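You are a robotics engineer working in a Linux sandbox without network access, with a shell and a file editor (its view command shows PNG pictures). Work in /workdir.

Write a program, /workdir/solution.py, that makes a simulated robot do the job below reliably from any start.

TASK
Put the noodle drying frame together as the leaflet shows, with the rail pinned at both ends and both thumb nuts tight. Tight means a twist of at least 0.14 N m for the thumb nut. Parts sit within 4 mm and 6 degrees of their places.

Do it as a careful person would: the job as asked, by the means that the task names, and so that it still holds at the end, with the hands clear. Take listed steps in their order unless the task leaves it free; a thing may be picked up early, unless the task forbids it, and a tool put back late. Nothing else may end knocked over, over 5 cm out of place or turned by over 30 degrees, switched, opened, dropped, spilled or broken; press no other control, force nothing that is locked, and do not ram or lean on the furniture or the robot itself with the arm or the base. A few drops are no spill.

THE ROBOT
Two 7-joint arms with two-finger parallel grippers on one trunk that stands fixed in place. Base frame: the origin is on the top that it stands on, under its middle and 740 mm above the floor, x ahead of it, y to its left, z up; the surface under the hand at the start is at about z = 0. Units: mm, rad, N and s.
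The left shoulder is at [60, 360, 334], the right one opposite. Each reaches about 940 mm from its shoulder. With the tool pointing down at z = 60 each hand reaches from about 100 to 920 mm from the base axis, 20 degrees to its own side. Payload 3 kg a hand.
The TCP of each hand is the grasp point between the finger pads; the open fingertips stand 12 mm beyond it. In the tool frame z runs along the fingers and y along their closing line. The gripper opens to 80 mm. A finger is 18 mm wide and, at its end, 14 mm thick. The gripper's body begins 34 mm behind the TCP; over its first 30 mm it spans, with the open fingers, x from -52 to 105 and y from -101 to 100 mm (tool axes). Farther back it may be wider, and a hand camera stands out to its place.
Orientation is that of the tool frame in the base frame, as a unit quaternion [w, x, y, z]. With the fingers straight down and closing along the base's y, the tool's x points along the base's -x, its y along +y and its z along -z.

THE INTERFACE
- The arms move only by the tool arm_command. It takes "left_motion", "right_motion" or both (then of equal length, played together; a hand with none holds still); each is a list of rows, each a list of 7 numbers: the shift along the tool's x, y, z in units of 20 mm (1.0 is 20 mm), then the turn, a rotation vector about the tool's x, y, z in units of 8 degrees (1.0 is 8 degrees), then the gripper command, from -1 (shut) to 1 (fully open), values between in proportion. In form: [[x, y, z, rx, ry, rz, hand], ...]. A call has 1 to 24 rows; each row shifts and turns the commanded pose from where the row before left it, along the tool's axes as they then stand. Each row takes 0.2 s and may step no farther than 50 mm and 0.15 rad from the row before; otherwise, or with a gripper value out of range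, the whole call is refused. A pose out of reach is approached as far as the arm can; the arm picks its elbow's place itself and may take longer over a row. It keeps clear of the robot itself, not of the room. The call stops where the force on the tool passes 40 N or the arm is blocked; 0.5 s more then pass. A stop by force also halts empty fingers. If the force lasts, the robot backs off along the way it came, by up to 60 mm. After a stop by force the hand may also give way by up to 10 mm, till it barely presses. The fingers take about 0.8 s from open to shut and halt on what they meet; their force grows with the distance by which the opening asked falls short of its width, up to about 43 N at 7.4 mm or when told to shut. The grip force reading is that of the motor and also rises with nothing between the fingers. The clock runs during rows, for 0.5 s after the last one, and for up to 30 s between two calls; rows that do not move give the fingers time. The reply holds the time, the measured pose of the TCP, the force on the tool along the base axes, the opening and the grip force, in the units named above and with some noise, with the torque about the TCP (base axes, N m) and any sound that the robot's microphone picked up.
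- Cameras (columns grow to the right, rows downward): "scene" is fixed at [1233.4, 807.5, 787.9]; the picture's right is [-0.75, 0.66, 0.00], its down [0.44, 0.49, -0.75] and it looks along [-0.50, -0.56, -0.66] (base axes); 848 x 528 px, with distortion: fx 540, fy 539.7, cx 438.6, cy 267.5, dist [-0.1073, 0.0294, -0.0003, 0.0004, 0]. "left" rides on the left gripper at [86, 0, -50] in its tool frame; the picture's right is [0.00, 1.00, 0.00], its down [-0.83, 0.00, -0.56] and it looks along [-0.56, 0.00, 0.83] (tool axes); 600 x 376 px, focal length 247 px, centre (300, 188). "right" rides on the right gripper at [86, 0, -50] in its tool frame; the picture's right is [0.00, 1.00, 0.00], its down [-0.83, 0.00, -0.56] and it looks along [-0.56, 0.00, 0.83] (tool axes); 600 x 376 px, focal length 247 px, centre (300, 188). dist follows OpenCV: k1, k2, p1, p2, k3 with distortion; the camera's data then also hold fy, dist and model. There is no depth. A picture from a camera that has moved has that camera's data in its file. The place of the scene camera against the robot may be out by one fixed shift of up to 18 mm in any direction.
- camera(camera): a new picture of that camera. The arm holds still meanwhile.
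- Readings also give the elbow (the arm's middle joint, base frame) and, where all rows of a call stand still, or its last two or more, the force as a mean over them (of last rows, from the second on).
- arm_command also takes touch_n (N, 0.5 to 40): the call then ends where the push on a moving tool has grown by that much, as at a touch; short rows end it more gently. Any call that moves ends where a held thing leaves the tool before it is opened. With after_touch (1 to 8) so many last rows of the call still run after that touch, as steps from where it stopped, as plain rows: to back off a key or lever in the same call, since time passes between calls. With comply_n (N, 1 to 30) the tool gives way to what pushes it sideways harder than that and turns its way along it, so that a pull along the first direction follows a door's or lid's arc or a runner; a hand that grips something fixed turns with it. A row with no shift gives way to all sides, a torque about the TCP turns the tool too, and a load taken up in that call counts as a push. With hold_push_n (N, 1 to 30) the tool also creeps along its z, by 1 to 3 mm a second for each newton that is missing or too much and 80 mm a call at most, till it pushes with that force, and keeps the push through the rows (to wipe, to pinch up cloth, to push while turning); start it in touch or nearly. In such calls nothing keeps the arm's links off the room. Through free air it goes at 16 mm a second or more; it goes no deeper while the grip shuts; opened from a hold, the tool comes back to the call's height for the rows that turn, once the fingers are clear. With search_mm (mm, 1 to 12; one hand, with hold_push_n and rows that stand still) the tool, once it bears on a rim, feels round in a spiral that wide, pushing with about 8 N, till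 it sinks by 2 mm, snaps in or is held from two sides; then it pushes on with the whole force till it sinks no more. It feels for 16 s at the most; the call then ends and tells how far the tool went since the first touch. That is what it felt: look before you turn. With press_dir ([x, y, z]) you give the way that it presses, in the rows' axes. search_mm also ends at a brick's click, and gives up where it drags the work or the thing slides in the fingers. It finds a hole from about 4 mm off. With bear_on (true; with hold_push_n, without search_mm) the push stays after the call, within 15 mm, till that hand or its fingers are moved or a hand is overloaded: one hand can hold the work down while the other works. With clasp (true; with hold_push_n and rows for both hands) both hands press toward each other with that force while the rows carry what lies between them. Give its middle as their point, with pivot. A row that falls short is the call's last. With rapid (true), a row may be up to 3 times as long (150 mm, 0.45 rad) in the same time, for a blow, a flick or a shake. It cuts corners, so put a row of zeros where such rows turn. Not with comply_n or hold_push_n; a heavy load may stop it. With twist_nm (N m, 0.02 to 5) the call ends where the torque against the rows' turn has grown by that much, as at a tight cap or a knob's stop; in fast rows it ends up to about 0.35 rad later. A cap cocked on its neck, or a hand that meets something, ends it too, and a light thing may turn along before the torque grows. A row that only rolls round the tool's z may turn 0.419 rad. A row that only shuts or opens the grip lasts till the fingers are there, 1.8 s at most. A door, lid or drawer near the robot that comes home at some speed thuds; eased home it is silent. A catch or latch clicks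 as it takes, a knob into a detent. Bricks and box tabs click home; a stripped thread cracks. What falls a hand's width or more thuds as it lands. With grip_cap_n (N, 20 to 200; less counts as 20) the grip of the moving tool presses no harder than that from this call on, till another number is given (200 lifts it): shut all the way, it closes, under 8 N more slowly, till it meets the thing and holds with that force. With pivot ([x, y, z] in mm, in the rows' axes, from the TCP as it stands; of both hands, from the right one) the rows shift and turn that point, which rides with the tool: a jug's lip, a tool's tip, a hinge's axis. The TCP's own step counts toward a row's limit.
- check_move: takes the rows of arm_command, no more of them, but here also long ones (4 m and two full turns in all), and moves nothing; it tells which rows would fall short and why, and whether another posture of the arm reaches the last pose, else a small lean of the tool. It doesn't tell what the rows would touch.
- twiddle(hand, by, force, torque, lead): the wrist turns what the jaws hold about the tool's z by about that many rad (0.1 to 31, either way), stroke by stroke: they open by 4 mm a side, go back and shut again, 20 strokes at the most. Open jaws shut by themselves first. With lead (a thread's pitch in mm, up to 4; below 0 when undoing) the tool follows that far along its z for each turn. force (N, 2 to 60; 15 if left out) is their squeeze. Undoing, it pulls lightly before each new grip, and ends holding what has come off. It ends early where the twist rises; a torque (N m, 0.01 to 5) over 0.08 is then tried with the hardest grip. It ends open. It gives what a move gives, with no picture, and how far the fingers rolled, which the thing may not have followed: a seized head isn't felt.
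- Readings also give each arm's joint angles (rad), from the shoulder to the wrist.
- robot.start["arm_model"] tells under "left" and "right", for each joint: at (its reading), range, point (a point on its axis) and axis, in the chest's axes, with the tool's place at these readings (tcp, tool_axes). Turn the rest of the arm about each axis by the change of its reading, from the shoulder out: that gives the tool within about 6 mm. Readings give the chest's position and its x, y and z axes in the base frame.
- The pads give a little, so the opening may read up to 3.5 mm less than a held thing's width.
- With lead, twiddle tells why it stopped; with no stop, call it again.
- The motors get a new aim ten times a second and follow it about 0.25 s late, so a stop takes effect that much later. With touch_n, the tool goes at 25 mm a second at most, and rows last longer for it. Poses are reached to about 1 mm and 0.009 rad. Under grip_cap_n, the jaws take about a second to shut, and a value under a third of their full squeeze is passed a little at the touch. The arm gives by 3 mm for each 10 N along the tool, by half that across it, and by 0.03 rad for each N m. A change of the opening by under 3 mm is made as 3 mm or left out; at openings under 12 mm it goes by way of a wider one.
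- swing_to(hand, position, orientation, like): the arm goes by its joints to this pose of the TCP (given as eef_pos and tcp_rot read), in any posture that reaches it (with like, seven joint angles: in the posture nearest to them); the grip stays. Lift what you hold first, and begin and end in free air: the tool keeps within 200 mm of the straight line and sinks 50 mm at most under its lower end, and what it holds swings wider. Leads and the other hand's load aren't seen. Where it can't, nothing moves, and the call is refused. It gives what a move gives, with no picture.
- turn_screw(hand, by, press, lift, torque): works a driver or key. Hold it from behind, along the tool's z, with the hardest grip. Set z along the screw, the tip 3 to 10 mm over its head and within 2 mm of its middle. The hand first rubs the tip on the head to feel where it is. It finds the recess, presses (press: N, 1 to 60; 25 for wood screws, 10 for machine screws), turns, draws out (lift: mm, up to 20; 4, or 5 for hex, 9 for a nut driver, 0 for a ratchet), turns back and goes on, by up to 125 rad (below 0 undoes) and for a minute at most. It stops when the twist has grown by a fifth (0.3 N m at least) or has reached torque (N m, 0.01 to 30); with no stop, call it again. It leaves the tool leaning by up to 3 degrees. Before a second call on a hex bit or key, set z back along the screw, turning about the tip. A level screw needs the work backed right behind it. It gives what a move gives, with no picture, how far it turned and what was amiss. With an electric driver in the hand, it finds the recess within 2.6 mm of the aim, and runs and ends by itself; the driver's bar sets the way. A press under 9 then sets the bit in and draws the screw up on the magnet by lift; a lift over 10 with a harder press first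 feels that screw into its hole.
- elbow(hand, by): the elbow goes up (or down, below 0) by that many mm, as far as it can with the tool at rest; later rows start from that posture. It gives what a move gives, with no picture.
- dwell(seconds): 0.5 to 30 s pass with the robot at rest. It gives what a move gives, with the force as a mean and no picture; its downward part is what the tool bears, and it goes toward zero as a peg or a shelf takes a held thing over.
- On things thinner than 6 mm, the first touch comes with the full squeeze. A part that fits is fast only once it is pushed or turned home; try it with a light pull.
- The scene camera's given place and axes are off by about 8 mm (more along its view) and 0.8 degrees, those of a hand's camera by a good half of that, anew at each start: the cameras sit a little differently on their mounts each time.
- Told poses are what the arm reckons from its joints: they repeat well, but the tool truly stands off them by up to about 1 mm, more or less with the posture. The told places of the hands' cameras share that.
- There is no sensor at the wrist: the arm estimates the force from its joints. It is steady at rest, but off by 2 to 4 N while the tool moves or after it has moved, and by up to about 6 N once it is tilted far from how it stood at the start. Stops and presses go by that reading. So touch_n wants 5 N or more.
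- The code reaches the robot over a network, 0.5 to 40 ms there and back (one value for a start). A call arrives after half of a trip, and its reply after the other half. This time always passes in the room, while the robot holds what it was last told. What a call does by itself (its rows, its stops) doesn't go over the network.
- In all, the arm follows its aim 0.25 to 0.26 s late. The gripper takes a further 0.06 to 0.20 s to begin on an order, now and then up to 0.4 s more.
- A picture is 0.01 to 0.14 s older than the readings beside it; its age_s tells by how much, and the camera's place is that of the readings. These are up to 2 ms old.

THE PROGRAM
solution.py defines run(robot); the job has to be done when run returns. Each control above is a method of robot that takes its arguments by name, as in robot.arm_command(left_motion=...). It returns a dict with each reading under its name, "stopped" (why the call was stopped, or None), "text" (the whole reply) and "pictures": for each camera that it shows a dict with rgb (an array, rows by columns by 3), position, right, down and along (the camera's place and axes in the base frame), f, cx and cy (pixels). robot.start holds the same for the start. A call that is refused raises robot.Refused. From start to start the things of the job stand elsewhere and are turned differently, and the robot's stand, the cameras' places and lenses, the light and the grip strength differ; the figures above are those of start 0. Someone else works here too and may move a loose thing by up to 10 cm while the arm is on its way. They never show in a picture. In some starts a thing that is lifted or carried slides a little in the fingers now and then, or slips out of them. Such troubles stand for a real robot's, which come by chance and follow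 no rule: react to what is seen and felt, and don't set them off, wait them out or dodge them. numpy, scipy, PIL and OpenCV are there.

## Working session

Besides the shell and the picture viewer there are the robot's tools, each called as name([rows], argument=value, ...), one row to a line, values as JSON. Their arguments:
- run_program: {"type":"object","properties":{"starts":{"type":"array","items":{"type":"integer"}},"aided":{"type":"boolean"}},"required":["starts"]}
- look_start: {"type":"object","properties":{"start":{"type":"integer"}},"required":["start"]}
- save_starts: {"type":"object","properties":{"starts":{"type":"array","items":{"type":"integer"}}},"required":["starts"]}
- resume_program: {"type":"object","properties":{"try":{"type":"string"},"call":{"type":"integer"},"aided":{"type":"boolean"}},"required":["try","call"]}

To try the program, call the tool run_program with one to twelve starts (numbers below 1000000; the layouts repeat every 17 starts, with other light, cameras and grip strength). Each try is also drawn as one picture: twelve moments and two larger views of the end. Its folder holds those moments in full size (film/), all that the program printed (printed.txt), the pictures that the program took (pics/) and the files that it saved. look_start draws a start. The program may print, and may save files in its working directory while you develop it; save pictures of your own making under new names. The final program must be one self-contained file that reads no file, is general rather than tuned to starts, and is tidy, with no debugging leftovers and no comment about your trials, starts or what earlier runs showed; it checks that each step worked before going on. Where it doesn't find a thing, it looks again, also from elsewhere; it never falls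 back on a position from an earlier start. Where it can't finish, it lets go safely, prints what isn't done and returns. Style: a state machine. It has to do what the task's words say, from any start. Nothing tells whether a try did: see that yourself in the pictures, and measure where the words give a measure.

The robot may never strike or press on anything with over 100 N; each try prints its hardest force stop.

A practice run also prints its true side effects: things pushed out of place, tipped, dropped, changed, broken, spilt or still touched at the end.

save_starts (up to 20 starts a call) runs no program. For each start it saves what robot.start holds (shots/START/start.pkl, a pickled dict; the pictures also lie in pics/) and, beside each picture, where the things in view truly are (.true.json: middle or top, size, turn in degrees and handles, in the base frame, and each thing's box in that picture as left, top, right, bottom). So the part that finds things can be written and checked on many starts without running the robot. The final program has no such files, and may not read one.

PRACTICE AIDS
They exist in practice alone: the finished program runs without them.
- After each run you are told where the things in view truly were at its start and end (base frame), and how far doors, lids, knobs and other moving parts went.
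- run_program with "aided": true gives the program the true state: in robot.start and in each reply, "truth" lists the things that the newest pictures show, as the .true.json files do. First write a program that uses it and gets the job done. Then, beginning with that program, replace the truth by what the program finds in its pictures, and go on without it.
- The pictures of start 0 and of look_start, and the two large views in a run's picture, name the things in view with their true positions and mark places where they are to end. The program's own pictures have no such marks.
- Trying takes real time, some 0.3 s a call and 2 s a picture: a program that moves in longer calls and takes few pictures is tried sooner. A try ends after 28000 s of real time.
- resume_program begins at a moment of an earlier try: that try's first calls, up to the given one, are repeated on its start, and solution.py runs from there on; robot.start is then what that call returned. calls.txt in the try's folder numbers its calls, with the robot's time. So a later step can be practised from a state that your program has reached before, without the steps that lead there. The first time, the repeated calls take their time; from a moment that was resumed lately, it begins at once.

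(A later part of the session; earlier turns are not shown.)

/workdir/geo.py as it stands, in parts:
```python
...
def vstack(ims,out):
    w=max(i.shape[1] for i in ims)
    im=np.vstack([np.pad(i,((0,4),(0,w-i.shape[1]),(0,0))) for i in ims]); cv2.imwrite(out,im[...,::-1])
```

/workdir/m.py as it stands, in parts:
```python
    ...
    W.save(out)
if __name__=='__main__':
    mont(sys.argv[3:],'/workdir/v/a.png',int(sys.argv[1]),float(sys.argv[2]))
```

View /workdir/v/a.png

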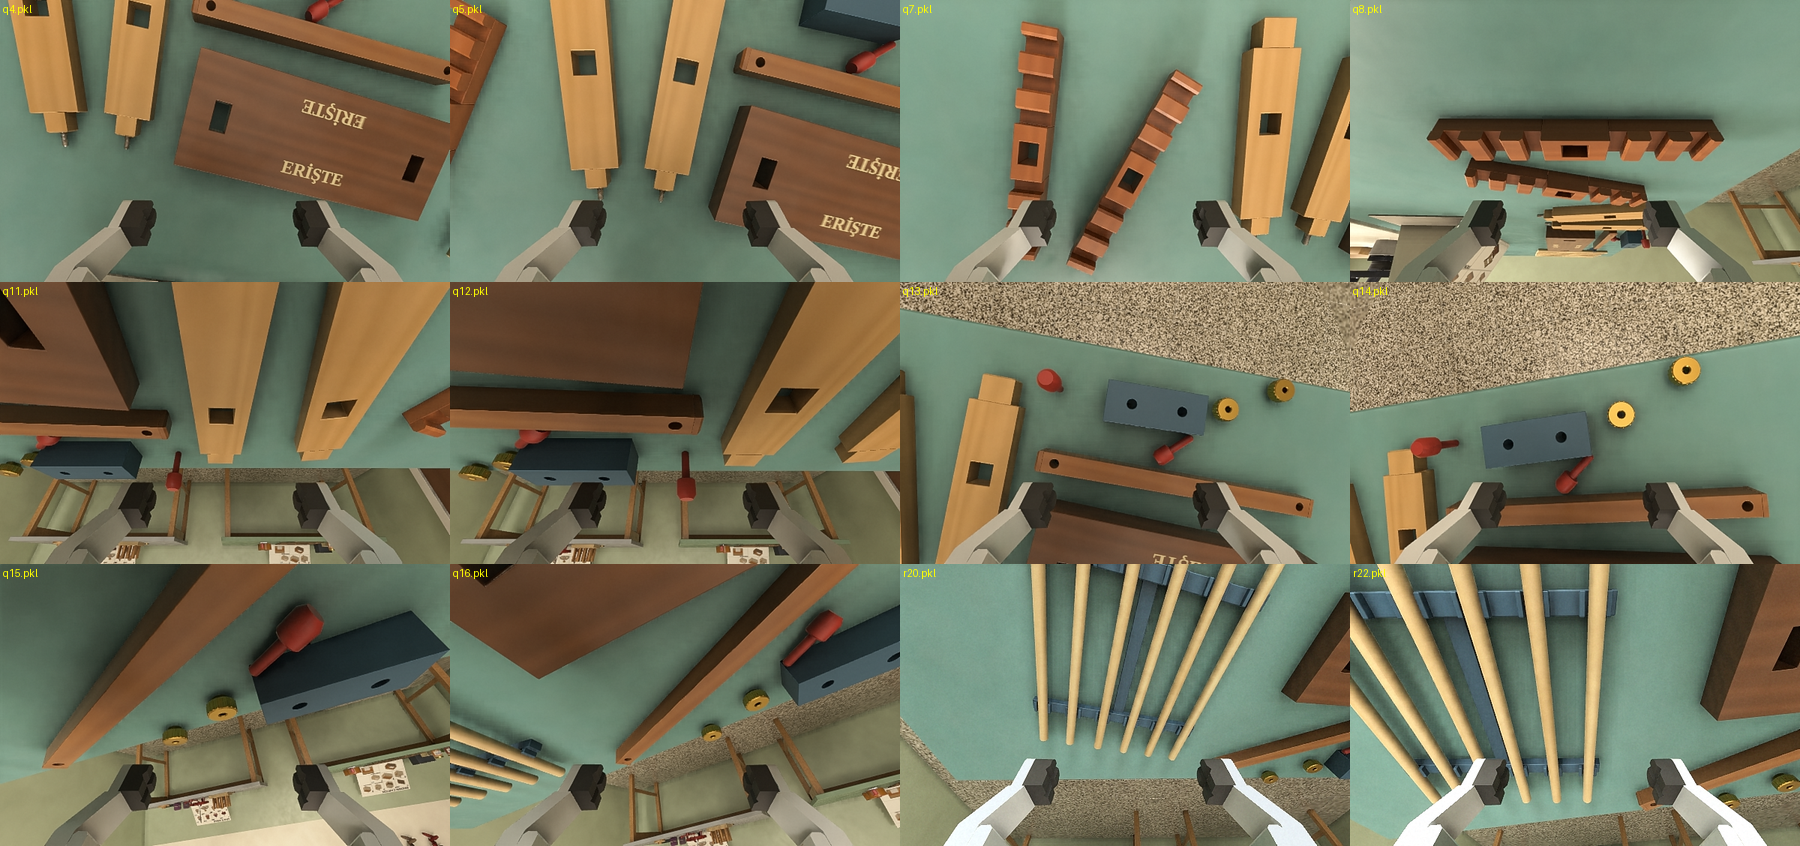

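```bash
cd /workdir; mkdir -p src
cat > src/a_geometry.py <<'E'
import itertools
from types import SimpleNamespace

import cv2
import numpy as np
from scipy.spatial import cKDTree
from scipy.spatial.transform import Rotation

# ----------------------------------------------------------------------------
# Geometry: poses are 4 x 4 matrices, lengths are mm, angles are degrees
# ----------------------------------------------------------------------------

X, Y, Z = np.eye(3)
HANDS = ("left", "right")


def unit(v):
    v = np.asarray(v, float)
    return v / np.maximum(np.linalg.norm(v, axis=-1, keepdims=True), 1e-12)


def length(v):
    return float(np.linalg.norm(v))


def pose(rotation=None, position=(0, 0, 0)):
    T = np.eye(4)
    if rotation is not None:
        T[:3, :3] = rotation
    T[:3, 3] = position
    return T


def shift(x, y=None, z=None):
    return pose(None, x if y is None else (x, y, z))


def spin(vector):
    """Rotation matrix of a rotation vector in radians."""
    return cv2.Rodrigues(np.asarray(vector, float))[0]


def spin_of(R):
    """Rotation vector in radians of a rotation matrix or pose."""
    return Rotation.from_matrix(R[:3, :3]).as_rotvec()


def turn(axis, degrees):
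    return pose(spin(unit(axis) * np.radians(degrees)))


def about(point, T):
    """The motion T carried out about a point instead of the origin."""
    return shift(point) @ T @ shift(-np.asarray(point, float))


def inverse(T):
    return pose(T[:3, :3].T, -T[:3, :3].T @ T[:3, 3])


def carry(T, points):
    return np.asarray(points, float) @ T[:3, :3].T + T[:3, 3]


def angle_between(a, b):
    return float(np.degrees(np.arccos(np.clip(unit(a) @ unit(b), -1, 1))))


def apart(A, B):
    """Distance and angle between two poses."""
    return length(A[:3, 3] - B[:3, 3]), np.degrees(length(spin_of(inverse(A) @ B)))


def blend(A, B, s):
    R = A[:3, :3] @ spin(s * spin_of(inverse(A) @ B))
    return pose(R, (1 - s) * A[:3, 3] + s * B[:3, 3])


def heading(v):
    return float(np.degrees(np.arctan2(v[1], v[0])))


def aligned(a, b):
    """The smallest turn that takes the direction a into b."""
    axis = np.cross(unit(a), unit(b))
    return turn(axis, angle_between(a, b)) if length(axis) > 1e-9 else pose()


class Boxes:
    """Oriented boxes: poses (..., n, 4, 4) of their middles and half sizes (n, 3)."""

    def __init__(self, poses=(), halves=()):
        self.poses = np.asarray(poses, float) if len(poses) else np.zeros((0, 4, 4))
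        self.halves = np.asarray(halves, float).reshape(-1, 3)

    @classmethod
    def spanning(cls, *spans):
        """From ((x0, x1), (y0, y1), (z0, z1)) ranges."""
        spans = np.array(spans, float)
        return cls([shift(s.mean(1)) for s in spans], np.abs(np.diff(spans, axis=2)[..., 0]) / 2)

    @classmethod
    def joined(cls, groups):
        groups = [g for g in groups if len(g.halves)]
        if not groups:
            return cls()
        return cls(np.concatenate([g.poses for g in groups], axis=-3),
                   np.concatenate([g.halves for g in groups]))

    def moved(self, T):
        return Boxes(T[..., None, :, :] @ self.poses, self.halves)

    def grown(self, by):
        return Boxes(self.poses, np.maximum(self.halves + by, 0.01))

    def hide(self, points, eye):
        """Which of the points are hidden from the eye by these boxes."""
        if not len(self.halves) or not len(points):
            return np.zeros(len(points), bool)
        R, c = self.poses[:, :3, :3], self.poses[:, :3, 3]
        middle = points.mean(0)
        way = middle - eye
        s = np.clip((c - eye) @ way / (way @ way), 0, 1)
        reach = np.linalg.norm(points - middle, axis=1).max() + np.linalg.norm(self.halves, axis=1)
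        near = np.linalg.norm(eye + s[:, None] * way - c, axis=1) < reach
        R, c, half = R[near], c[near], self.halves[near, None]
        start = ((eye - c)[:, None] @ R)
        step = (points - eye) @ R
        step = np.where(np.abs(step) < 1e-9, 1e-9, step)
        a, b = (-half - start) / step, (half - start) / step
        enter, leave = np.minimum(a, b).max(2), np.maximum(a, b).min(2)
        return ((enter < leave) & (enter < 1) & (leave > 0)).any(0)

    def gaps(self, other, limit=40.0):
        """Least separation of each of these boxes from the others, at most limit."""
        count = len(self.halves)
        poses = self.poses.reshape(-1, 4, 4)
        result = np.full(len(poses), float(limit))
        if not count or not len(other.halves):
            return result.reshape(self.poses.shape[:-2])
        halves = np.tile(self.halves, (len(poses) // count, 1))
        theirs = np.broadcast_to(other.poses, other.poses.shape).reshape(-1, 4, 4)
        offset = poses[:, None, :3, 3] - theirs[None, :, :3, 3]
        local = np.einsum("mnk,nkj->mnj", offset, theirs[:, :3, :3])
        outside = np.linalg.norm(np.maximum(np.abs(local) - other.halves, 0), axis=2)
        i, j = np.nonzero(outside - np.linalg.norm(halves, axis=1)[:, None] < limit)
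        if len(i):
            A, B = poses[i, :3, :3].transpose(0, 2, 1), theirs[j, :3, :3].transpose(0, 2, 1)
            crossed = np.cross(A[:, :, None], B[:, None]).reshape(-1, 9, 3)
            axes = unit(np.concatenate([A, B, crossed, offset[i, j, None]], axis=1))
            gap = (np.abs(axes @ offset[i, j, :, None])
                   - np.abs(axes @ A.transpose(0, 2, 1)) @ halves[i, :, None]
                   - np.abs(axes @ B.transpose(0, 2, 1)) @ other.halves[j, :, None])[..., 0]
            gap[np.abs(axes).sum(2) < 0.5] = -np.inf
            np.minimum.at(result, i, gap.max(1))
        return result.reshape(self.poses.shape[:-2])
E
cat > src/b_shapes.py <<'E'
# ----------------------------------------------------------------------------
# Models of the parts, each in the axes that it has in the finished frame:
# x along the plank, y across it, z up
# ----------------------------------------------------------------------------

PLANK_TOP = 28.0
POST_X = 118.0           # middle of each upright from the middle of the plank
TENON = 25.0             # length of an upright's lower tenon
WINDOW = 70.0            # height of the rail's window over the lower shoulder
SHOULDER = 170.0         # height of the upper shoulder over the lower one
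NECK_TOP = 190.0         # end of the upper tenon
STUD_TOP = 207.0
RAIL_END = 152.0
PIN_X = 136.0
SHANK = 28.0
ARM_TOP = 22.0
NOTCHES = (-92.0, -62.0, -32.0, 32.0, 62.0, 92.0)
NOTCH_FLOOR = 12.0
ROD_RADIUS = 6.0
NUT_TOP = 16.0


class Shape:
    """Edges to be matched with pictures, and boxes that stand for the solid."""

    STEP = 2.5

    def __init__(self, kind, colour):
        self.kind, self.colour = kind, colour
        self.edges = np.zeros((0, 13))   # point, tangent, both face normals, convex
        self.lathes = []
        self.solid = Boxes()             # lies within the part: what hides things
        self.hull = Boxes()              # encloses the part: what the robot avoids

    def edge(self, a, b, n1, n2, convex=True):
        a, b = np.asarray(a, float), np.asarray(b, float)
        count = max(1, int(length(b - a) / self.STEP) - 1)
        s = np.linspace(0, 1, count + 2)[1:-1, None]
        rest = np.tile(np.r_[unit(b - a), unit(n1), unit(n2), convex], (count, 1))
        self.edges = np.vstack([self.edges, np.hstack([a + s * (b - a), rest])])

    def prism(self, outline, axes, low, high, hole=False):
        """An anticlockwise outline in the first two axes, drawn out along the third."""
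        u, v, w = np.array(axes, float)
        outline = np.array(outline[::-1] if hole else outline, float)
        sides = np.roll(outline, -1, 0) - outline
        points = outline[:, :1] * u + outline[:, 1:] * v
        normals = unit(sides[:, 1:] * u - sides[:, :1] * v)
        for k, a in enumerate(points):
            b = points[(k + 1) % len(points)]
            self.edge(a + low * w, b + low * w, normals[k], -w)
            self.edge(a + high * w, b + high * w, normals[k], w)
            convex = sides[k - 1, 0] * sides[k, 1] > sides[k - 1, 1] * sides[k, 0]
            self.edge(a + low * w, a + high * w, normals[k - 1], normals[k], convex)

    def ring(self, T, radius, before, after, convex=True):
        """A circle about T's z between two faces with (radial, axial) normals."""
        a = np.linspace(0, 2 * np.pi, max(16, int(radius * 3.5)), endpoint=False)
        out = np.c_[np.cos(a), np.sin(a), 0 * a] @ T[:3, :3].T
        axis = T[:3, 2]
        rows = np.hstack([T[:3, 3] + radius * out, np.cross(axis, out),
                          before[0] * out + before[1] * axis, after[0] * out + after[1] * axis,
                          np.full((len(a), 1), convex)])
        self.edges = np.vstack([self.edges, rows])

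    def lathe(self, profile, T=pose()):
        """A (radius, height) profile, from the bottom up, turned about T's z."""
        profile = np.array(profile, float)
        sides = unit(np.diff(profile, axis=0))
        normals = np.c_[sides[:, 1], -sides[:, 0]]
        for k in range(1, len(sides)):
            convex = sides[k - 1, 0] * sides[k, 1] > sides[k - 1, 1] * sides[k, 0]
            self.ring(T @ shift(0, 0, profile[k, 1]), profile[k, 0], normals[k - 1], normals[k], convex)
        for (r0, h0), (r1, h1), normal in zip(profile, profile[1:], normals):
            if h1 - h0 > 1.5:
                self.lathes.append((T, r0, h0, r1, h1, normal))
                r = min(r0, r1)
                core = Boxes.spanning(*[((-a * r, a * r), (-b * r, b * r), (h0, h1))
                                        for a, b in ((.92, .38), (.7, .7), (.38, .92))])
                self.solid = Boxes.joined([self.solid, core.moved(T)])

    def fill(self, *spans):
        self.solid = Boxes.joined([self.solid, Boxes.spanning(*spans)])

    def outline(self, eye):
        """Points, tangents, outward directions, convexity and whether they are on
        the silhouette, of the edges that face an eye (given in the part's axes)."""
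        e = self.edges
        sight = eye - e[:, :3]
        front1, front2 = (sight * e[:, 6:9]).sum(1) > 0, (sight * e[:, 9:12]).sum(1) > 0
        keep = np.where(e[:, 12] > 0, front1 | front2, front1 & front2)
        rows = [np.c_[e[:, :6], unit(e[:, 6:9] + e[:, 9:12]), e[:, 12], front1 ^ front2][keep]]
        for T, r0, h0, r1, h1, (radial, axial) in self.lathes:
            local = carry(inverse(T), eye)
            cosine = (r0 * radial - axial * (local[2] - h0)) / (radial * np.hypot(*local[:2]) + 1e-9)
            if abs(cosine) >= 1:
                continue
            for a in np.arctan2(local[1], local[0]) + np.array([-1, 1]) * np.arccos(cosine):
                out, axis = T[:3, :3] @ (np.cos(a), np.sin(a), 0), T[:3, 2]
                start, end = (T[:3, 3] + r * out + h * axis for r, h in ((r0, h0), (r1, h1)))
                count = max(1, int((h1 - h0) / 2) - 1)
                s = np.linspace(0, 1, count + 2)[1:-1, None]
                rest = np.r_[unit(end - start), radial * out + axial * axis, 1, 1]
                rows.append(np.hstack([start + s * (end - start), np.tile(rest, (count, 1))]))
        rows = np.vstack(rows)
        return rows[:, :3], rows[:, 3:6], rows[:, 6:9], rows[:, 9] > 0, rows[:, 10] > 0


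def rectangle(half_u, half_v, u=0.0, v=0.0):
    return [(u - half_u, v - half_v), (u + half_u, v - half_v),
            (u + half_u, v + half_v), (u - half_u, v + half_v)]


def mirrored(half_outline):
    return list(half_outline) + [(-u, v) for u, v in half_outline[::-1]]


def both(half):
    return -half, half


def plank_shape():
    s = Shape("plank", "brown")
    s.prism(rectangle(150, 60), (X, Y, Z), 0, PLANK_TOP)
    for side in both(1):
        s.prism(rectangle(8.6, 15.6, side * POST_X), (X, Y, Z), 0, PLANK_TOP, hole=True)
        s.fill((both(150), (side * 15.6, side * 60), (0, PLANK_TOP)),
               ((side * (POST_X + 8.6), side * 150), both(60), (0, PLANK_TOP)))
    s.fill((both(POST_X - 8.6), both(60), (0, PLANK_TOP)))
    s.hull = Boxes.spanning((both(150), both(60), (0, PLANK_TOP)))
    return s


def upright_shape():
    s, half = Shape("upright", "pale"), 10.8
    s.prism(mirrored([(15, -TENON), (15, 0), (23, 0), (23, SHOULDER), (10, SHOULDER), (10, NECK_TOP)]),
            (Y, Z, X), -8, 8)
    s.prism(rectangle(half, half, 0, WINDOW), (Y, Z, X), -8, 8, hole=True)
    s.lathe([(3, NECK_TOP), (3, STUD_TOP), (0, STUD_TOP)])
    tenons = (both(8), both(15), (-TENON, 0)), (both(8), both(10), (SHOULDER, NECK_TOP))
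    s.fill((both(8), both(23), (0, WINDOW - half)), (both(8), both(23), (WINDOW + half, SHOULDER)),
           (both(8), (half, 23), (0, SHOULDER)), (both(8), (-23, -half), (0, SHOULDER)), *tenons)
    s.hull = Boxes.spanning((both(8), both(23), (0, SHOULDER)), *tenons,
                            (both(3), both(3), (NECK_TOP, STUD_TOP)))
    return s


def rail_shape():
    s, body = Shape("rail", "brown"), RAIL_END - 5
    for a, b in itertools.product(both(1), both(1)):
        s.edge((-body, 10 * a, 10 * b), (body, 10 * a, 10 * b), a * Y, b * Z)
        for u, v in ((Y, Z), (Z, Y)):
            middle = a * RAIL_END * X + 8.5 * b * u
            s.edge(middle - 8.5 * v, middle + 8.5 * v, a * X, b * u + 0.3 * a * X)
        s.ring(shift(a * PIN_X, 0, 10 * b), 4.7, (0, b), (0, b))
    s.fill((both(body), both(10), both(10)), (both(RAIL_END), both(8.5), both(8.5)))
    s.hull = Boxes.spanning((both(RAIL_END), both(10), both(10)))
    return s


def arm_shape():
    s, half, bevel = Shape("arm", "brown"), 6.7, 2.5
    side, lands = [(108, 0), (108, ARM_TOP)], [108]
    for y in NOTCHES[:2:-1]:
        side += [(y + half + bevel, ARM_TOP), (y + half, ARM_TOP - bevel), (y + half, NOTCH_FLOOR),
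                 (y - half, NOTCH_FLOOR), (y - half, ARM_TOP - bevel), (y - half - bevel, ARM_TOP)]
        lands += [y + half + bevel, y - half - bevel]
    side[-2:] = [(NOTCHES[3] - half, ARM_TOP)]
    s.prism(mirrored(side), (Y, Z, X), -14, 14)
    s.prism(rectangle(8.6, 10.6), (X, Y, Z), 0, ARM_TOP, hole=True)
    for sign in both(1):
        s.fill((both(14), (sign * 10.6, sign * 108), (0, NOTCH_FLOOR)),
               (both(14), (sign * 10.6, sign * (NOTCHES[3] - half)), (0, ARM_TOP)),
               ((sign * 8.6, sign * 14), both(10.6), (0, ARM_TOP)),
               *[(both(14), (sign * a, sign * b), (0, ARM_TOP)) for a, b in zip(lands[:-1:2], lands[1::2])])
    s.hull = Boxes.spanning((both(14), both(108), (0, ARM_TOP)))
    return s


def pin_shape():
    s = Shape("pin", "red")
    s.lathe([(0, -SHANK), (4, -SHANK), (4, 0), (9, 0), (9, 16), (6, 20), (0, 20)])
    s.hull = Boxes.spanning((both(4), both(4), (-SHANK, 0)), (both(8.5), both(8.5), (0, 20)))
    return s


def nut_shape():
    s = Shape("nut", "brass")
    s.lathe([(0, 0), (7, 0), (7, 5), (12.2, 5), (12.2, NUT_TOP), (0, NUT_TOP)])
    s.ring(shift(0, 0, NUT_TOP), 3.3, (0, 1), (0, 1))
    s.hull = Boxes.spanning((both(12), both(12), (0, NUT_TOP)))
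    return s


def rod_shape():
    s = Shape("rod", "pale")
    s.lathe([(0, -150), (ROD_RADIUS, -150), (ROD_RADIUS, 150), (0, 150)], turn(Y, 90))
    s.hull = Boxes.spanning((both(150), both(ROD_RADIUS), both(ROD_RADIUS)))
    return s


def block_shape():
    s = Shape("block", "blue")
    s.prism(rectangle(45, 18), (X, Y, Z), 0, 30)
    for side in both(1):
        s.ring(shift(side * 22, 0, 30), 4.7, (0, 1), (0, 1))
    s.fill((both(45), both(18), (0, 30)))
    s.hull = s.solid
    return s


def leaflet_shape():
    """The origin is the middle of the sheet's lower edge; the print faces along x."""
    s, lean = Shape("leaflet", "paper"), turn(Y, -30)
    sheet = carry(lean, [(0, y, z) for y, z in rectangle(210, 150, 0, 150)])
    for a, b in zip(sheet, np.roll(sheet, -1, 0)):
        out = np.cross(b - a, lean[:3, 0])
        s.edge(a, b, lean[:3, 0] + 1e-5 * out, -lean[:3, 0] + 1e-5 * out)
    s.solid = Boxes.spanning(((-2, -0.5), both(209), (1, 299))).moved(lean)
    s.hull = Boxes.joined([Boxes.spanning(((-12, 0), both(210), (0, 300))).moved(lean),
                           Boxes.spanning(((-185, 0), both(210), (0, 6)),
                                          ((-185, -110), both(210), (0, 190)))])
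    return s


SHAPES = {s.kind: s for s in (plank_shape(), upright_shape(), rail_shape(), arm_shape(), pin_shape(),
                              nut_shape(), rod_shape(), block_shape(), leaflet_shape())}


class Node:
    """A pose relative to a parent: the room (None), another node or a hand's name."""

    def __init__(self, local, parent=None):
        self.local, self.parent = local, parent

    def chain(self, tools):
        parent = tools[self.parent] if isinstance(self.parent, str) else self.parent
        return [self] + (parent.chain(tools) if parent else [])

    def world(self, tools=None):
        T = np.eye(4)
        for node in self.chain(tools):
            T = node.local @ T
        return T


class Part(Node):
    def __init__(self, kind, local, parent=None):
        super().__init__(local, parent)
        self.kind, self.shape = kind, SHAPES[kind]
E
cat > src/c_fitting.py <<'E'
# ----------------------------------------------------------------------------
# Fitting the models to pictures
# ----------------------------------------------------------------------------

def camera_pose(picture):
    axes = np.array([picture["right"], picture["down"], picture["along"]], float).T
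    u, _, v = np.linalg.svd(axes)
    return pose(u @ v, picture["position"])


def sample(image, pixels):
    """Interpolated values of an image at pixel positions of any shape."""
    flat = np.asarray(pixels, np.float32).reshape(-1, 2)
    padded = np.pad(flat, ((0, -len(flat) % 256 or 256), (0, 0))).reshape(-1, 256, 2)
    values = cv2.remap(image, padded, None, cv2.INTER_LINEAR, borderMode=cv2.BORDER_CONSTANT)
    return values.reshape(-1, *image.shape[2:])[:len(flat)].reshape(*np.shape(pixels)[:-1], *image.shape[2:])


class View:
    """A picture with its camera, the hands' poses at that time and the robot's bulk."""

    def __init__(self, picture, mount, tools, bulk):
        self.rgb = np.asarray(picture["rgb"])[..., :3]
        self.mount, self.tools, self.bulk = mount, tools, bulk
        self.focal = np.array([picture["f"], picture.get("fy", picture["f"])], float)
        self.centre = np.array([picture["cx"], picture["cy"]], float) - 0.5
        self.distortion = np.array(picture.get("dist", np.zeros(5)), float)
        self.size = np.array(self.rgb.shape[1::-1])
        self.smooth = cv2.GaussianBlur(self.rgb.astype(np.float32), (0, 0), 0.6)
        self.cache = {}

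    @property
    def camera(self):
        return self.mount.world(self.tools)

    def project(self, points, camera=None):
        """Pixels of points; those outside the field of view land far off the picture."""
        local = carry(inverse(self.camera if camera is None else camera), points)
        n = local[..., :2] / np.maximum(local[..., 2:], 1e-3)
        r2 = (n * n).sum(-1, keepdims=True)
        if self.distortion.any():
            k1, k2, p1, p2, k3 = self.distortion
            a, b, r2 = n[..., :1], n[..., 1:], np.minimum(r2, 1.6)
            n = n * (1 + r2 * (k1 + r2 * (k2 + r2 * k3))) + np.concatenate(
                [2 * p1 * a * b + p2 * (r2 + 2 * a * a), p1 * (r2 + 2 * b * b) + 2 * p2 * a * b], -1)
        return np.clip(n * self.focal + self.centre, -9000, 9000)

    def inside(self, pixels, border=3):
        return ((pixels > border) & (pixels < self.size - 1 - border)).all(-1)

    def visible_edges(self, part, others):
        """The part's edge points that this view should show, with their places in it."""
        T, camera = part.world(self.tools), self.camera
        eye = carry(inverse(T), camera[:3, 3])
        points, tangents, outward, convex, rim = part.shape.outline(eye)
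        pixels = self.project(carry(T, points), camera)
        keep = self.inside(pixels)
        keep[keep] = ~part.shape.solid.grown(-0.1).hide(points[keep] + 0.25 * outward[keep], eye)
        screens = Boxes.joined([self.bulk] + [o.shape.solid.grown(0.7).moved(o.world(self.tools))
                                              for o in others if o is not part])
        keep[keep] = ~screens.hide(carry(T, points[keep]), camera[:3, 3])
        points, tangents, outward, pixels = points[keep], tangents[keep], outward[keep], pixels[keep]
        along = self.project(carry(T, points + tangents), camera) - pixels
        normals = unit(along)[:, ::-1] * (1, -1)
        away = self.project(carry(T, points + outward), camera) - pixels
        normals *= np.where((normals * away).sum(1) < 0, -1, 1)[:, None]
        weights = np.clip(np.linalg.norm(along, axis=1) * Shape.STEP / 5, 0.05, 1)
        return SimpleNamespace(points=points, pixels=pixels, normals=normals, weights=weights,
                               convex=convex[keep], rim=rim[keep])

    def match(self, part, others, reach):
        """For each clear model edge point, the picture's edge within reach (pixels)."""
        e = self.visible_edges(part, others)
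        keep = e.convex.copy()
        if len(e.points) > 1:
            i, j = cKDTree(e.pixels).query_pairs(6, output_type="ndarray").T
            across = np.abs(((e.pixels[i] - e.pixels[j]) * e.normals[i]).sum(1))
            twins = (across > 0.5) & (across < 2.6) & (np.abs((e.normals[i] * e.normals[j]).sum(1)) > 0.985)
            keep[i[twins]] = keep[j[twins]] = False
        points, pixels, normals = e.points[keep], e.pixels[keep], e.normals[keep]
        offsets = np.arange(-reach - 1.5, reach + 1.51, 0.5)
        line = pixels[:, None] + offsets[None, :, None] * normals[:, None]
        sideways = (normals[:, ::-1] * (1, -1))[:, None]
        profile = sum(sample(self.smooth, line + k * sideways) for k in (-1.5, -0.5, 0.5, 1.5)) / 4
        slope = np.linalg.norm(profile[:, 2:] - profile[:, :-2], axis=2)
        slope /= np.sqrt((profile[:, 1:-1].mean(2) + 20) / 120)
        middle, offsets = slope[:, 1:-1], offsets[2:-2]
        peaks = (middle >= slope[:, :-2]) & (middle > slope[:, 2:]) & (middle > 4)
        merit = peaks * np.sqrt(np.minimum(middle, 40)) * np.exp(-0.5 * (offsets / reach) ** 2)
        rows, best = np.arange(len(points)), merit.argmax(1)
        low, top, high = (slope[rows, best + k] for k in range(3))
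        found = offsets[best] + 0.25 * (high - low) / np.maximum(2 * top - low - high, 1e-3)
        hit = merit[rows, best] > 0
        return SimpleNamespace(view=self, part=part, points=points, normals=normals, hit=hit,
                               targets=pixels + np.where(hit, found, 0)[:, None] * normals,
                               errors=np.where(hit, found, np.inf), weights=e.weights[keep],
                               trust=hit * e.weights[keep] * np.minimum(top / 12, 1))


def twist_rows(node, pivot, tools, points, gradients):
    """How residuals change with a node's shift and turn in its parent's axes."""
    parent = node.world(tools) @ inverse(node.local)
    g = gradients @ parent[:3, :3]
    return np.hstack([g, np.cross(carry(inverse(parent), points) - pivot, g)])


def fit(views, parts, free, others=(), reaches=(4, 2.5, 1.5)):
    """Moves the free nodes till the parts' edges lie on those in the views.

    free gives for each node how far it may be off: three lengths and three angles,
    in its parent's axes. Returns for each part the share of its edges that were met
    and their amount, and for each node how well it is now known."""
    nodes = list(free)
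    slot = {node: slice(6 * k, 6 * k + 6) for k, node in enumerate(nodes)}
    first = {node: node.local.copy() for node in nodes}
    pivot = {n: np.zeros(3) if isinstance(n.parent, str) and isinstance(n, Part) else n.local[:3, 3].copy()
             for n in nodes}
    stiffness = np.concatenate([np.r_[s[:3], np.radians(s[3:])] for s in free.values()]) ** -2.0
    screens = list(parts) + [o for o in others if o not in parts]
    for reach in reaches:
        matches = [view.match(part, screens, reach) for view in views for part in parts]
        for scale in (reach / 2, reach / 3, reach / 4):
            H, b = np.diag(stiffness), np.zeros(len(stiffness))
            for node in nodes:
                moved = node.local @ inverse(first[node])
                b[slot[node]] = np.r_[carry(moved, pivot[node]) - pivot[node], spin_of(moved)]
            b *= stiffness
            for m in matches:
                if not m.hit.any():
                    continue
                view, camera = m.view, m.view.camera
                points = carry(m.part.world(view.tools), m.points)
                local = carry(inverse(camera), points)
                errors = ((view.project(points, camera) - m.targets) * m.normals).sum(1)
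                g = m.normals * view.focal / local[:, 2:]
                g = np.c_[g, -(g * local[:, :2]).sum(1) / local[:, 2]] @ camera[:3, :3].T
                J = np.zeros((len(points), len(b)))
                for sign, owner in ((1, m.part), (-1, view.mount)):
                    for node in owner.chain(view.tools):
                        if node in slot:
                            J[:, slot[node]] += sign * twist_rows(node, pivot[node], view.tools, points, g)
                w = m.trust / (1 + (errors / scale) ** 2) / 0.8 ** 2
                H += J.T @ (J * w[:, None])
                b += J.T @ (w * errors)
            step = -np.linalg.solve(H, b)
            for node in nodes:
                s = step[slot[node]]
                node.local = about(pivot[node], pose(spin(s[3:]), s[:3])) @ node.local
    spread = np.sqrt(np.diag(np.linalg.inv(H)))
    result = SimpleNamespace(share={}, amount={}, matches=matches,
                             spread={n: np.r_[spread[slot[n]][:3], np.degrees(spread[slot[n]][3:])] for n in nodes})
    for part in parts:
        own = [m for m in matches if m.part is part]
        result.amount[part] = sum(m.weights[np.abs(m.errors) < 1.0].sum() for m in own)
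        result.share[part] = result.amount[part] / max(sum(m.weights.sum() for m in own), 1e-6)
    return result
E
cat > dev.py <<'E'
import glob,os,pickle,json,sys
_src=''.join(open(f).read()+'\n\n' for f in sorted(glob.glob('/workdir/src/*.py')))
open('/tmp/_all.py','w').write(_src)
exec(compile(_src,'/tmp/_all.py','exec'))
np.set_printoptions(precision=2,suppress=True,linewidth=170)
def pk(f): return pickle.load(open(f,'rb'))['pic']
def load(i): return pickle.load(open(f'/workdir/shots/{i}/start.pkl','rb'))
def truth(i):
    d={}
    for c in ('scene','left','right'):
        for t in json.load(open(f'/workdir/shots/{i}/pics/000_{c}.true.json'))['things']:
            d[(t['name'],tuple(t['centre']))]=t
    return [d[k] for k in sorted(d)]
def draw(view,parts,sc=2,crop=None):
    im=cv2.resize(view.rgb,None,fx=sc,fy=sc,interpolation=cv2.INTER_CUBIC)
    for p in parts:
        m=view.match(p,parts,1.5)
        px=view.project(carry(p.world(view.tools),m.points))
        for q,e in zip(px,m.errors):
            cv2.circle(im,tuple(int(round(x)) for x in (q+.5)*sc-.5),1,(0,255,0) if abs(e)<.5 else (255,255,0) if abs(e)<1 else (255,0,255),-1)
    if crop: im=im[crop[1]*sc:crop[3]*sc,crop[0]*sc:crop[2]*sc]
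    return im
def save(ims,out='/workdir/v/a.png',cols=2):
    h=max(i.shape[0] for i in ims); w=max(i.shape[1] for i in ims)
    ims=[np.pad(i,((0,h-i.shape[0]+2),(0,w-i.shape[1]+2),(0,0))) for i in ims]
    while len(ims)%cols: ims.append(ims[0]*0)
    cv2.imwrite(out,np.vstack([np.hstack(ims[k:k+cols]) for k in range(0,len(ims),cols)])[...,::-1])
E
cat > t1.py <<'E'
from dev import *
import time
M0=pose(np.array([[0,1,0],[-.828,0,-.5607],[-.5607,0,.828]]).T,(86,0,-50)); M0=camera_pose(dict(right=M0[:3,0],down=M0[:3,1],along=M0[:3,2],position=M0[:3,3]))
mount=Node(M0.copy(),'left')
FING=Boxes.spanning(((-11,11),(38,56),(-8,14)),((-12,12),(42,68),(-36,-6)),((-11,11),(-56,-38),(-8,14)),((-12,12),(-68,-42),(-36,-6)))
def mk(f):
    p=pk(f); tool=Node(camera_pose(p)@inverse(M0)); v=View(p,mount,{'left':tool},FING.moved(tool.local)); v.name=f; return v
views=[mk(f'runs/003_start0/p{k}.pkl') for k in range(15)]+[mk(f'runs/005_start0/q{k}.pkl') for k in range(9)]
def lying(x,y,yaw): return shift(x,y,8)@turn(Z,yaw)@turn(Y,-90)@shift(0,0,-91)
plank=Part('plank',shift(641,121,0)@turn(Z,84))
parts=[plank,Part('upright',lying(718,329,-1.5)),Part('upright',lying(710,417,13)),Part('arm',shift(669,643,0)@turn(Z,90)),Part('arm',shift(657,548,0)@turn(Z,70)),Part('rail',shift(750,127,10)@turn(Z,87))]
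FLAT=(10,10,.01,.01,.01,3)
if __name__=='__main__':
    t=time.time()
    r=fit(views,[plank],{mount:(5,5,5,.6,.6,.6),plank:FLAT},parts,reaches=(12,8,5,3))
    print((inverse(M0)@mount.local)[:3,3],np.degrees(spin_of(inverse(M0)@mount.local)),r.share.values(),time.time()-t)
    free={mount:(5,5,5,.6,.6,.6),**{p:FLAT for p in parts}}
    r=fit(views,parts,free,reaches=(8,6,4,3))
    free.update({v.tools['left']:(.5,.5,.5,.1,.1,.1) for v in views})
    r=fit(views,parts,free,reaches=(3,2,1.5))
    print((inverse(M0)@mount.local)[:3,3],np.degrees(spin_of(inverse(M0)@mount.local)),r.spread[mount],time.time()-t)
    for p in parts: print(p.kind,p.local[:3,3],heading(p.local[:3,0 if p.kind!='upright' else 2]),round(r.share[p],2))
    pickle.dump((mount.local,[p.local for p in parts],[v.tools['left'].local for v in views]),open('ba.pkl','wb'))
    save([draw(views[k],parts,1 if 0 else 2) for k in (3,6)])
E
python3 t1.py
```

```text
[ 0.97 -1.04 -6.86] [ 0.28 -0.4   0.12] dict_values([np.float64(0.8284640224385804)]) 0.2871384620666504
[ 0.89 -0.96 -6.57] [ 0.27 -0.41  0.02] [0.13 0.14 0.11 0.02 0.02 0.04] 3.515585422515869
plank [640.8  120.24  -0.03] 84.06602691276844 0.9
upright [807.84 325.48   8.01] 178.15370905847172 0.96
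upright [798.27 433.37   8.01] -169.37696447418946 0.96
arm [669.12 643.14   0.  ] 89.56576702857751 0.87
arm [656.23 548.23   0.01] 70.00463313226734 0.88
rail [750.26 124.26   9.98] 87.04119042476663 0.96
```

View /workdir/v/a.png

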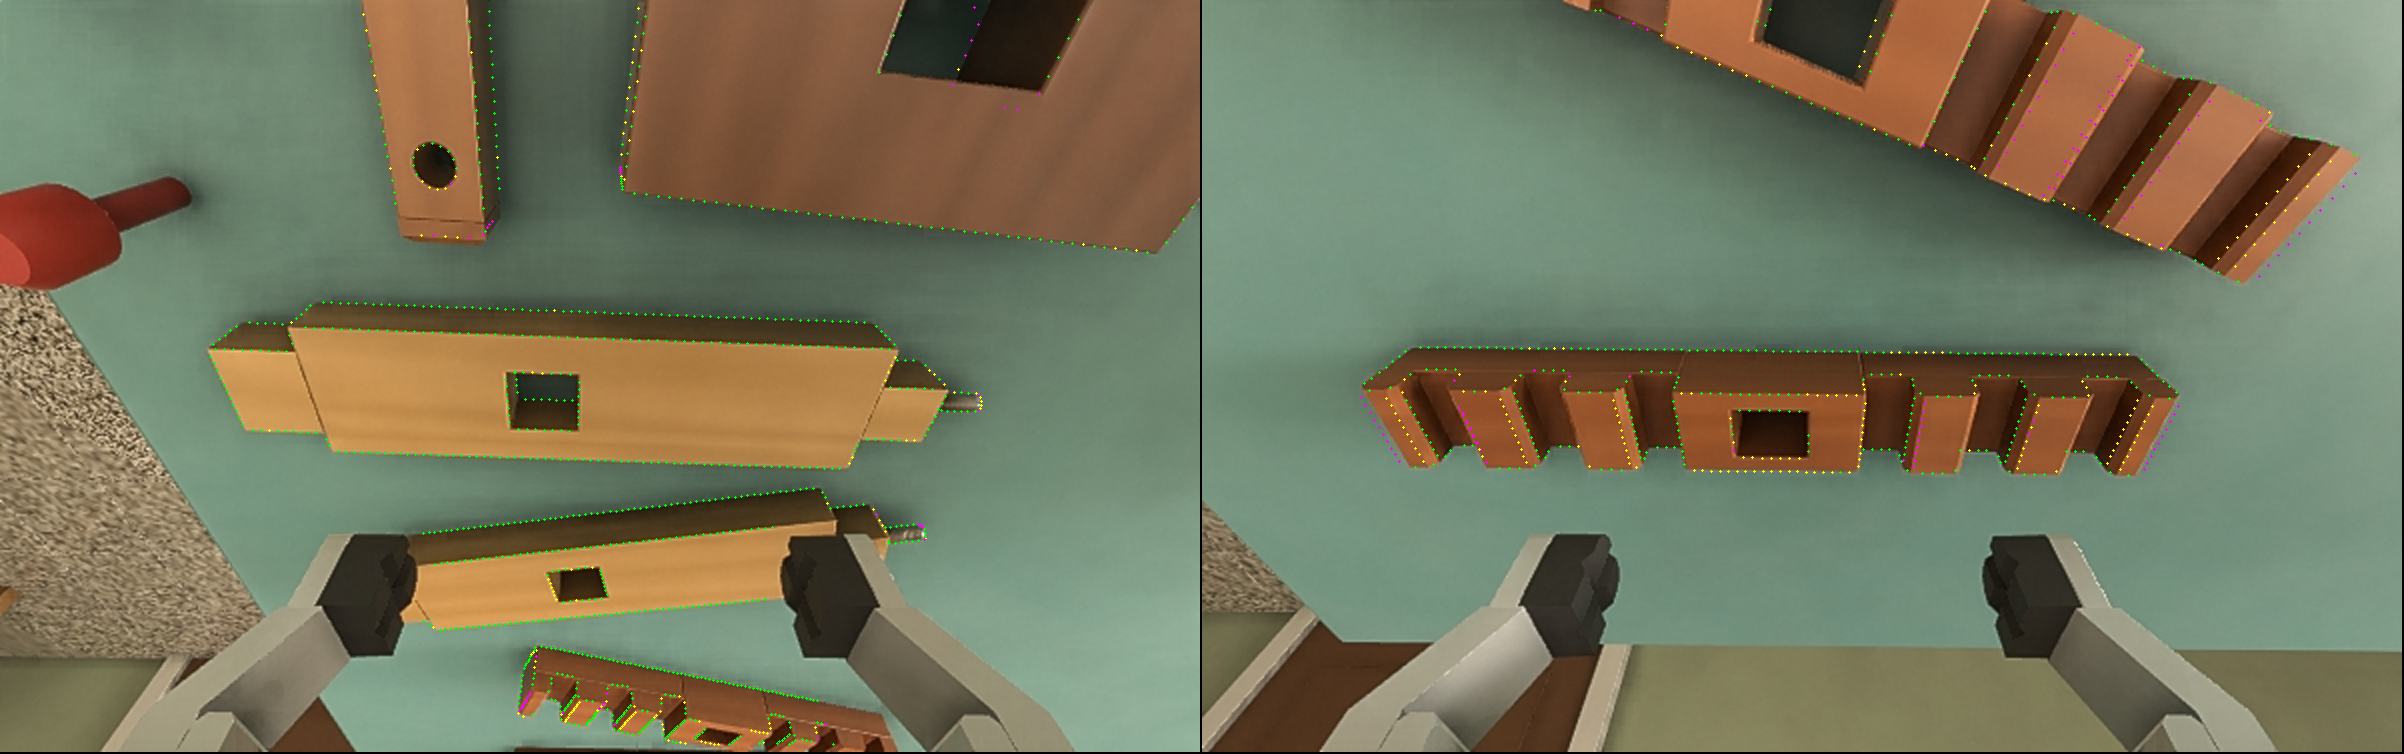

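```bash
cd /workdir; cat >> dev.py <<'E'
def face(view,T,o,eu,ev,u0,u1,v0,v1,s=10,grid=5):
    us=(np.arange(u0*s,u1*s)+0.)/s; vs=np.arange(v0*s,v1*s)/s
    V,U=np.meshgrid(vs,us,indexing='ij')
    P=carry(T,np.array(o,float)+U[...,None]*np.array(eu,float)+V[...,None]*np.array(ev,float))
    im=cv2.remap(view.rgb,view.project(P).astype('f4'),None,cv2.INTER_CUBIC)
    ov=im.copy(); gu=range(int(np.ceil(u0/grid))*grid,int(u1),grid); gv=range(int(np.ceil(v0/grid))*grid,int(v1),grid)
    for u in gu: ov[:,int((u-u0)*s)]=(0,255,255)
    for v in gv: ov[int((v-v0)*s)]=(0,255,255)
    im=cv2.addWeighted(im,.7,ov,.3,0)
    for u in gu: cv2.putText(im,str(u),(int((u-u0)*s)+1,10),0,.35,(255,255,255),1)
    for v in gv: cv2.putText(im,str(v),(0,int((v-v0)*s)-1),0,.35,(255,255,255),1)
    return im
E
cat > t2.py <<'E'
from t1 import *
m,P,V=pickle.load(open('ba.pkl','rb')); mount.local=m
for p,l in zip(parts,P): p.local=l
for v,l in zip(views,V): v.tools['left'].local=l
rail=parts[5].local
pin=Part('pin',shift(833,271,28)); nut=Part('nut',shift(838,87,0)); 
fit([views[k] for k in (3,10,11,12)],[pin],{pin:(3,3,.01,.01,.01,.01)},parts); fit([views[k] for k in (12,13)],[nut],{nut:(3,3,.01,.01,.01,.01)},parts); print(pin.local[:3,3],nut.local[:3,3])
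q12=mk('runs/005_start0/q12.pkl'); q15=mk('runs/005_start0/q15.pkl');q13=mk('runs/005_start0/q13.pkl')
ims=[face(views[11],rail,(0,0,10),X,Y,115,160,-15,15),face(views[12],rail,(0,10,0),X,-Z,115,160,-15,15),face(q13,rail,(0,0,10),X,Y,-160,-115,-15,15),
face(views[6],parts[3].local,(-14,0,0),Y,-Z,20,65,-26,4),face(views[6],parts[3].local,(-14,0,0),Y,-Z,66,111,-26,4),face(views[6],parts[3].local,(0,0,22),Y,X,-22,23,-15,15),
face(q12,pin.local,(0,0,0),Y,-Z,-22,23,-26,32,s=8),face(q15,nut.local,(0,0,0),yawv if 0 else turn(Z,-5)[:3,1],-Z,-22,23,-26,12),face(views[4],parts[1].local,(0,0,0),Z,Y,165,210,-15,15)]
save(ims,cols=3)
E
python3 t2.py
```

```text
[833.69 270.55  28.  ] [838.71  86.2    0.  ]
```

View /workdir/v/a.png

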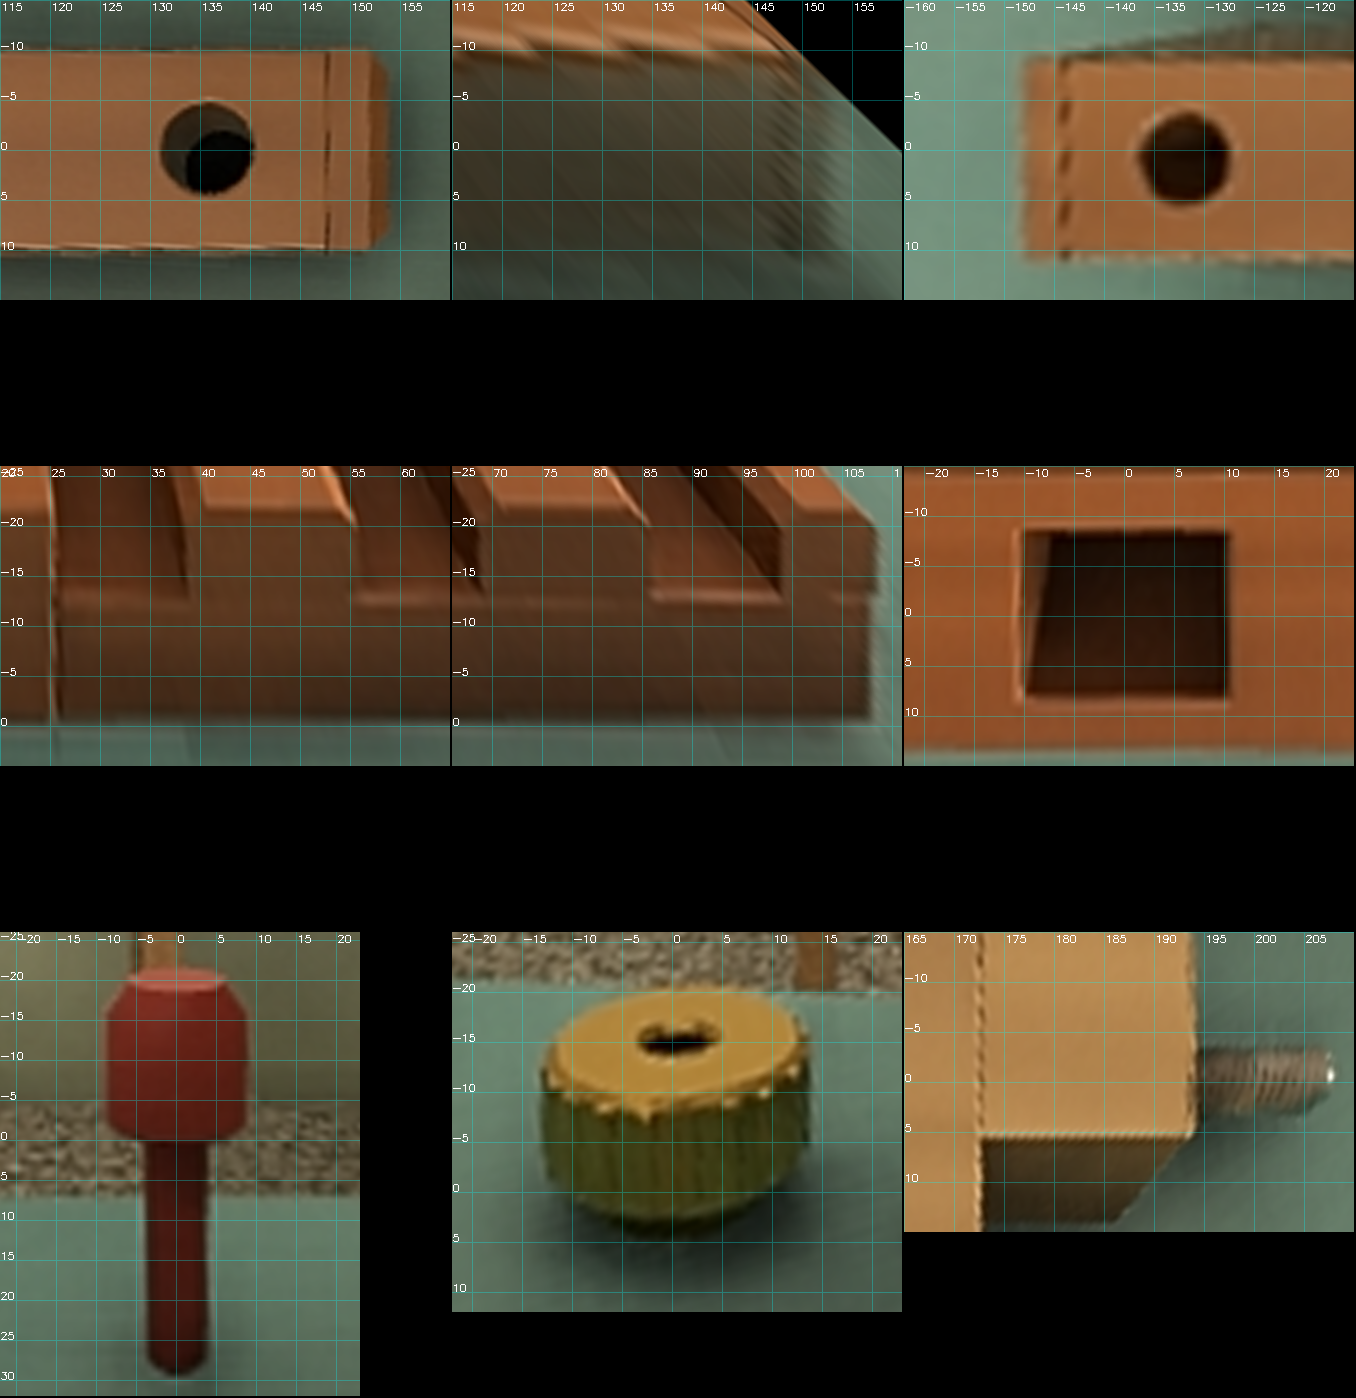

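```bash
cd /workdir; sed -i 's/^PIN_X = 136.0/PIN_X = 134.0/; s/body = Shape("rail", "brown"), RAIL_END - 5/body = Shape("rail", "brown"), RAIL_END - 1.5/; s/b \* u + 0.3 \* a \* X/b * u + a * X/' src/b_shapes.py
cat > t3.py <<'E'
from t1 import *
m,P,V=pickle.load(open('ba.pkl','rb')); mount.local=m
for p,l in zip(parts,P): p.local=l
for v,l in zip(views,V): v.tools['left'].local=l
views+= [mk(f'runs/005_start0/q{k}.pkl') for k in (11,12,13,14)]
free={mount:(5,5,5,.6,.6,.6),**{p:FLAT for p in parts}}
free.update({v.tools['left']:(.5,.5,.5,.1,.1,.1) for v in views})
r=fit(views,[p for p in parts if p is not parts[3]],free,reaches=(4,3,2,2))
print((inverse(M0)@mount.local)[:3,3],np.degrees(spin_of(inverse(M0)@mount.local)))
for p in parts: print(p.kind,p.local[:3,3],round(r.share.get(p,0),2))
for kind in ('plank','upright','rail','arm'):
    sh=SHAPES[kind]; tree=cKDTree(sh.edges[:,:3]); faces={}; rows=[]
    for v in views:
        for p in parts:
            if p.kind!=kind or (p is parts[3] and '005' in v.name and int(v.name.split('q')[1][:-4])>8): continue
            m=v.match(p,parts,3); T=p.world(v.tools)
            if not len(m.points): continue
            d,idx=tree.query(m.points)
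            for k in np.nonzero(m.hit&(d<1e-6))[0]:
                e=sh.edges[idx[k]]; n1,n2=e[6:9],e[9:12]
                if abs(n1@n2)>.99 or max(abs(n1))<.7 or max(abs(n2))<.7: continue
                D=np.linalg.pinv(np.array([n1,n2])); px=v.project(carry(T,[e[:3],e[:3]+D[:,0]*.1,e[:3]+D[:,1]*.1]))
                g=(px[1:]-px[0])@m.normals[k]*10
                ids=[faces.setdefault((tuple(np.round(n,1)+0),round(n@e[:3],1)),len(faces)) for n in (n1,n2)]
                rows.append((ids,g,m.errors[k],m.trust[k]))
    A=np.zeros((len(rows),len(faces))); y=np.array([r[2] for r in rows]); w0=np.array([r[3] for r in rows])
    for k,r in enumerate(rows): A[k,r[0]]=r[1]
    x=np.zeros(len(faces))
    for it in range(8):
        w=w0/(1+((A@x-y)/.6)**2); H=A.T@(A*w[:,None])+.05*np.eye(len(faces)); x=np.linalg.solve(H,A.T@(w*y))
    sd=np.sqrt(np.diag(np.linalg.inv(H)))*.5
    print(kind,'; '.join(f"{''.join('-+'[int(c>0)]+a for c,a in zip(k[0],'xyz') if c)} {k[1]:g}>{k[1]+x[i]:.2f}" for k,i in sorted(faces.items()) if sd[i]<.2 and (kind!='arm' or max(map(abs,k[0]))>.9)))
E
python3 t3.py
```

```text
[ 0.86 -1.03 -6.6 ] [ 0.26 -0.39 -0.01]
plank [640.82 120.24  -0.03] 0.9
upright [807.75 325.55   8.01] 0.96
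upright [798.12 433.47   8.01] 0.97
arm [669.12 643.14   0.  ] 0
arm [656.07 548.33   0.01] 0.87
rail [750.38 125.96   9.98] 0.99
plank -x -126.6>-123.65; -x 109.4>108.27; -x 150>150.28; -y -15.6>-15.48; -y 60>60.01; -z 0>-0.32; +z 28>27.95; +y -15.6>-15.53; +y 60>59.99; +x -126.6>-123.88; +x 109.4>107.17; +x 150>150.04
upright -x 8>7.77; -y -10.8>-10.63; -y 10>10.15; -y 15>15.10; -y 23>23.07; -z -80.8>-80.60; -z 0>-0.08; -z 25>25.12; +z 59.2>59.35; +z 170>170.12; +z 190>190.17; +z 207>206.80; +y -10.8>-10.54; +y 10>10.18; +y 15>15.21; +y 23>23.08; +x 8>7.93
rail -y 10>9.98; -z 10>9.63; +z 10>9.90; +y 10>10.00; +x-y 113.5>113.24; +x-z 113.5>113.13; +x+z 113.5>113.18; +x+y 113.5>113.17; +x 152>152.13
arm -x -8.6>-8.52; -x 14>13.93; -y -98.7>-99.02; -y -68.7>-68.85; -y -38.7>-38.61; -y -10.6>-10.41; -y 25.3>25.28; -y 55.3>55.63; -y 85.3>84.47; -y 108>107.99; -z 0>-0.11; +z 12>12.21; +z 22>21.70; +y -98.7>-98.86; +y -68.7>-68.73; +y -38.7>-38.62; +y -10.6>-10.36; +y 25.3>25.51; +y 55.3>55.54; +y 85.3>86.02; +y 108>107.61; +x -8.6>-8.21; +x 14>14.09
```

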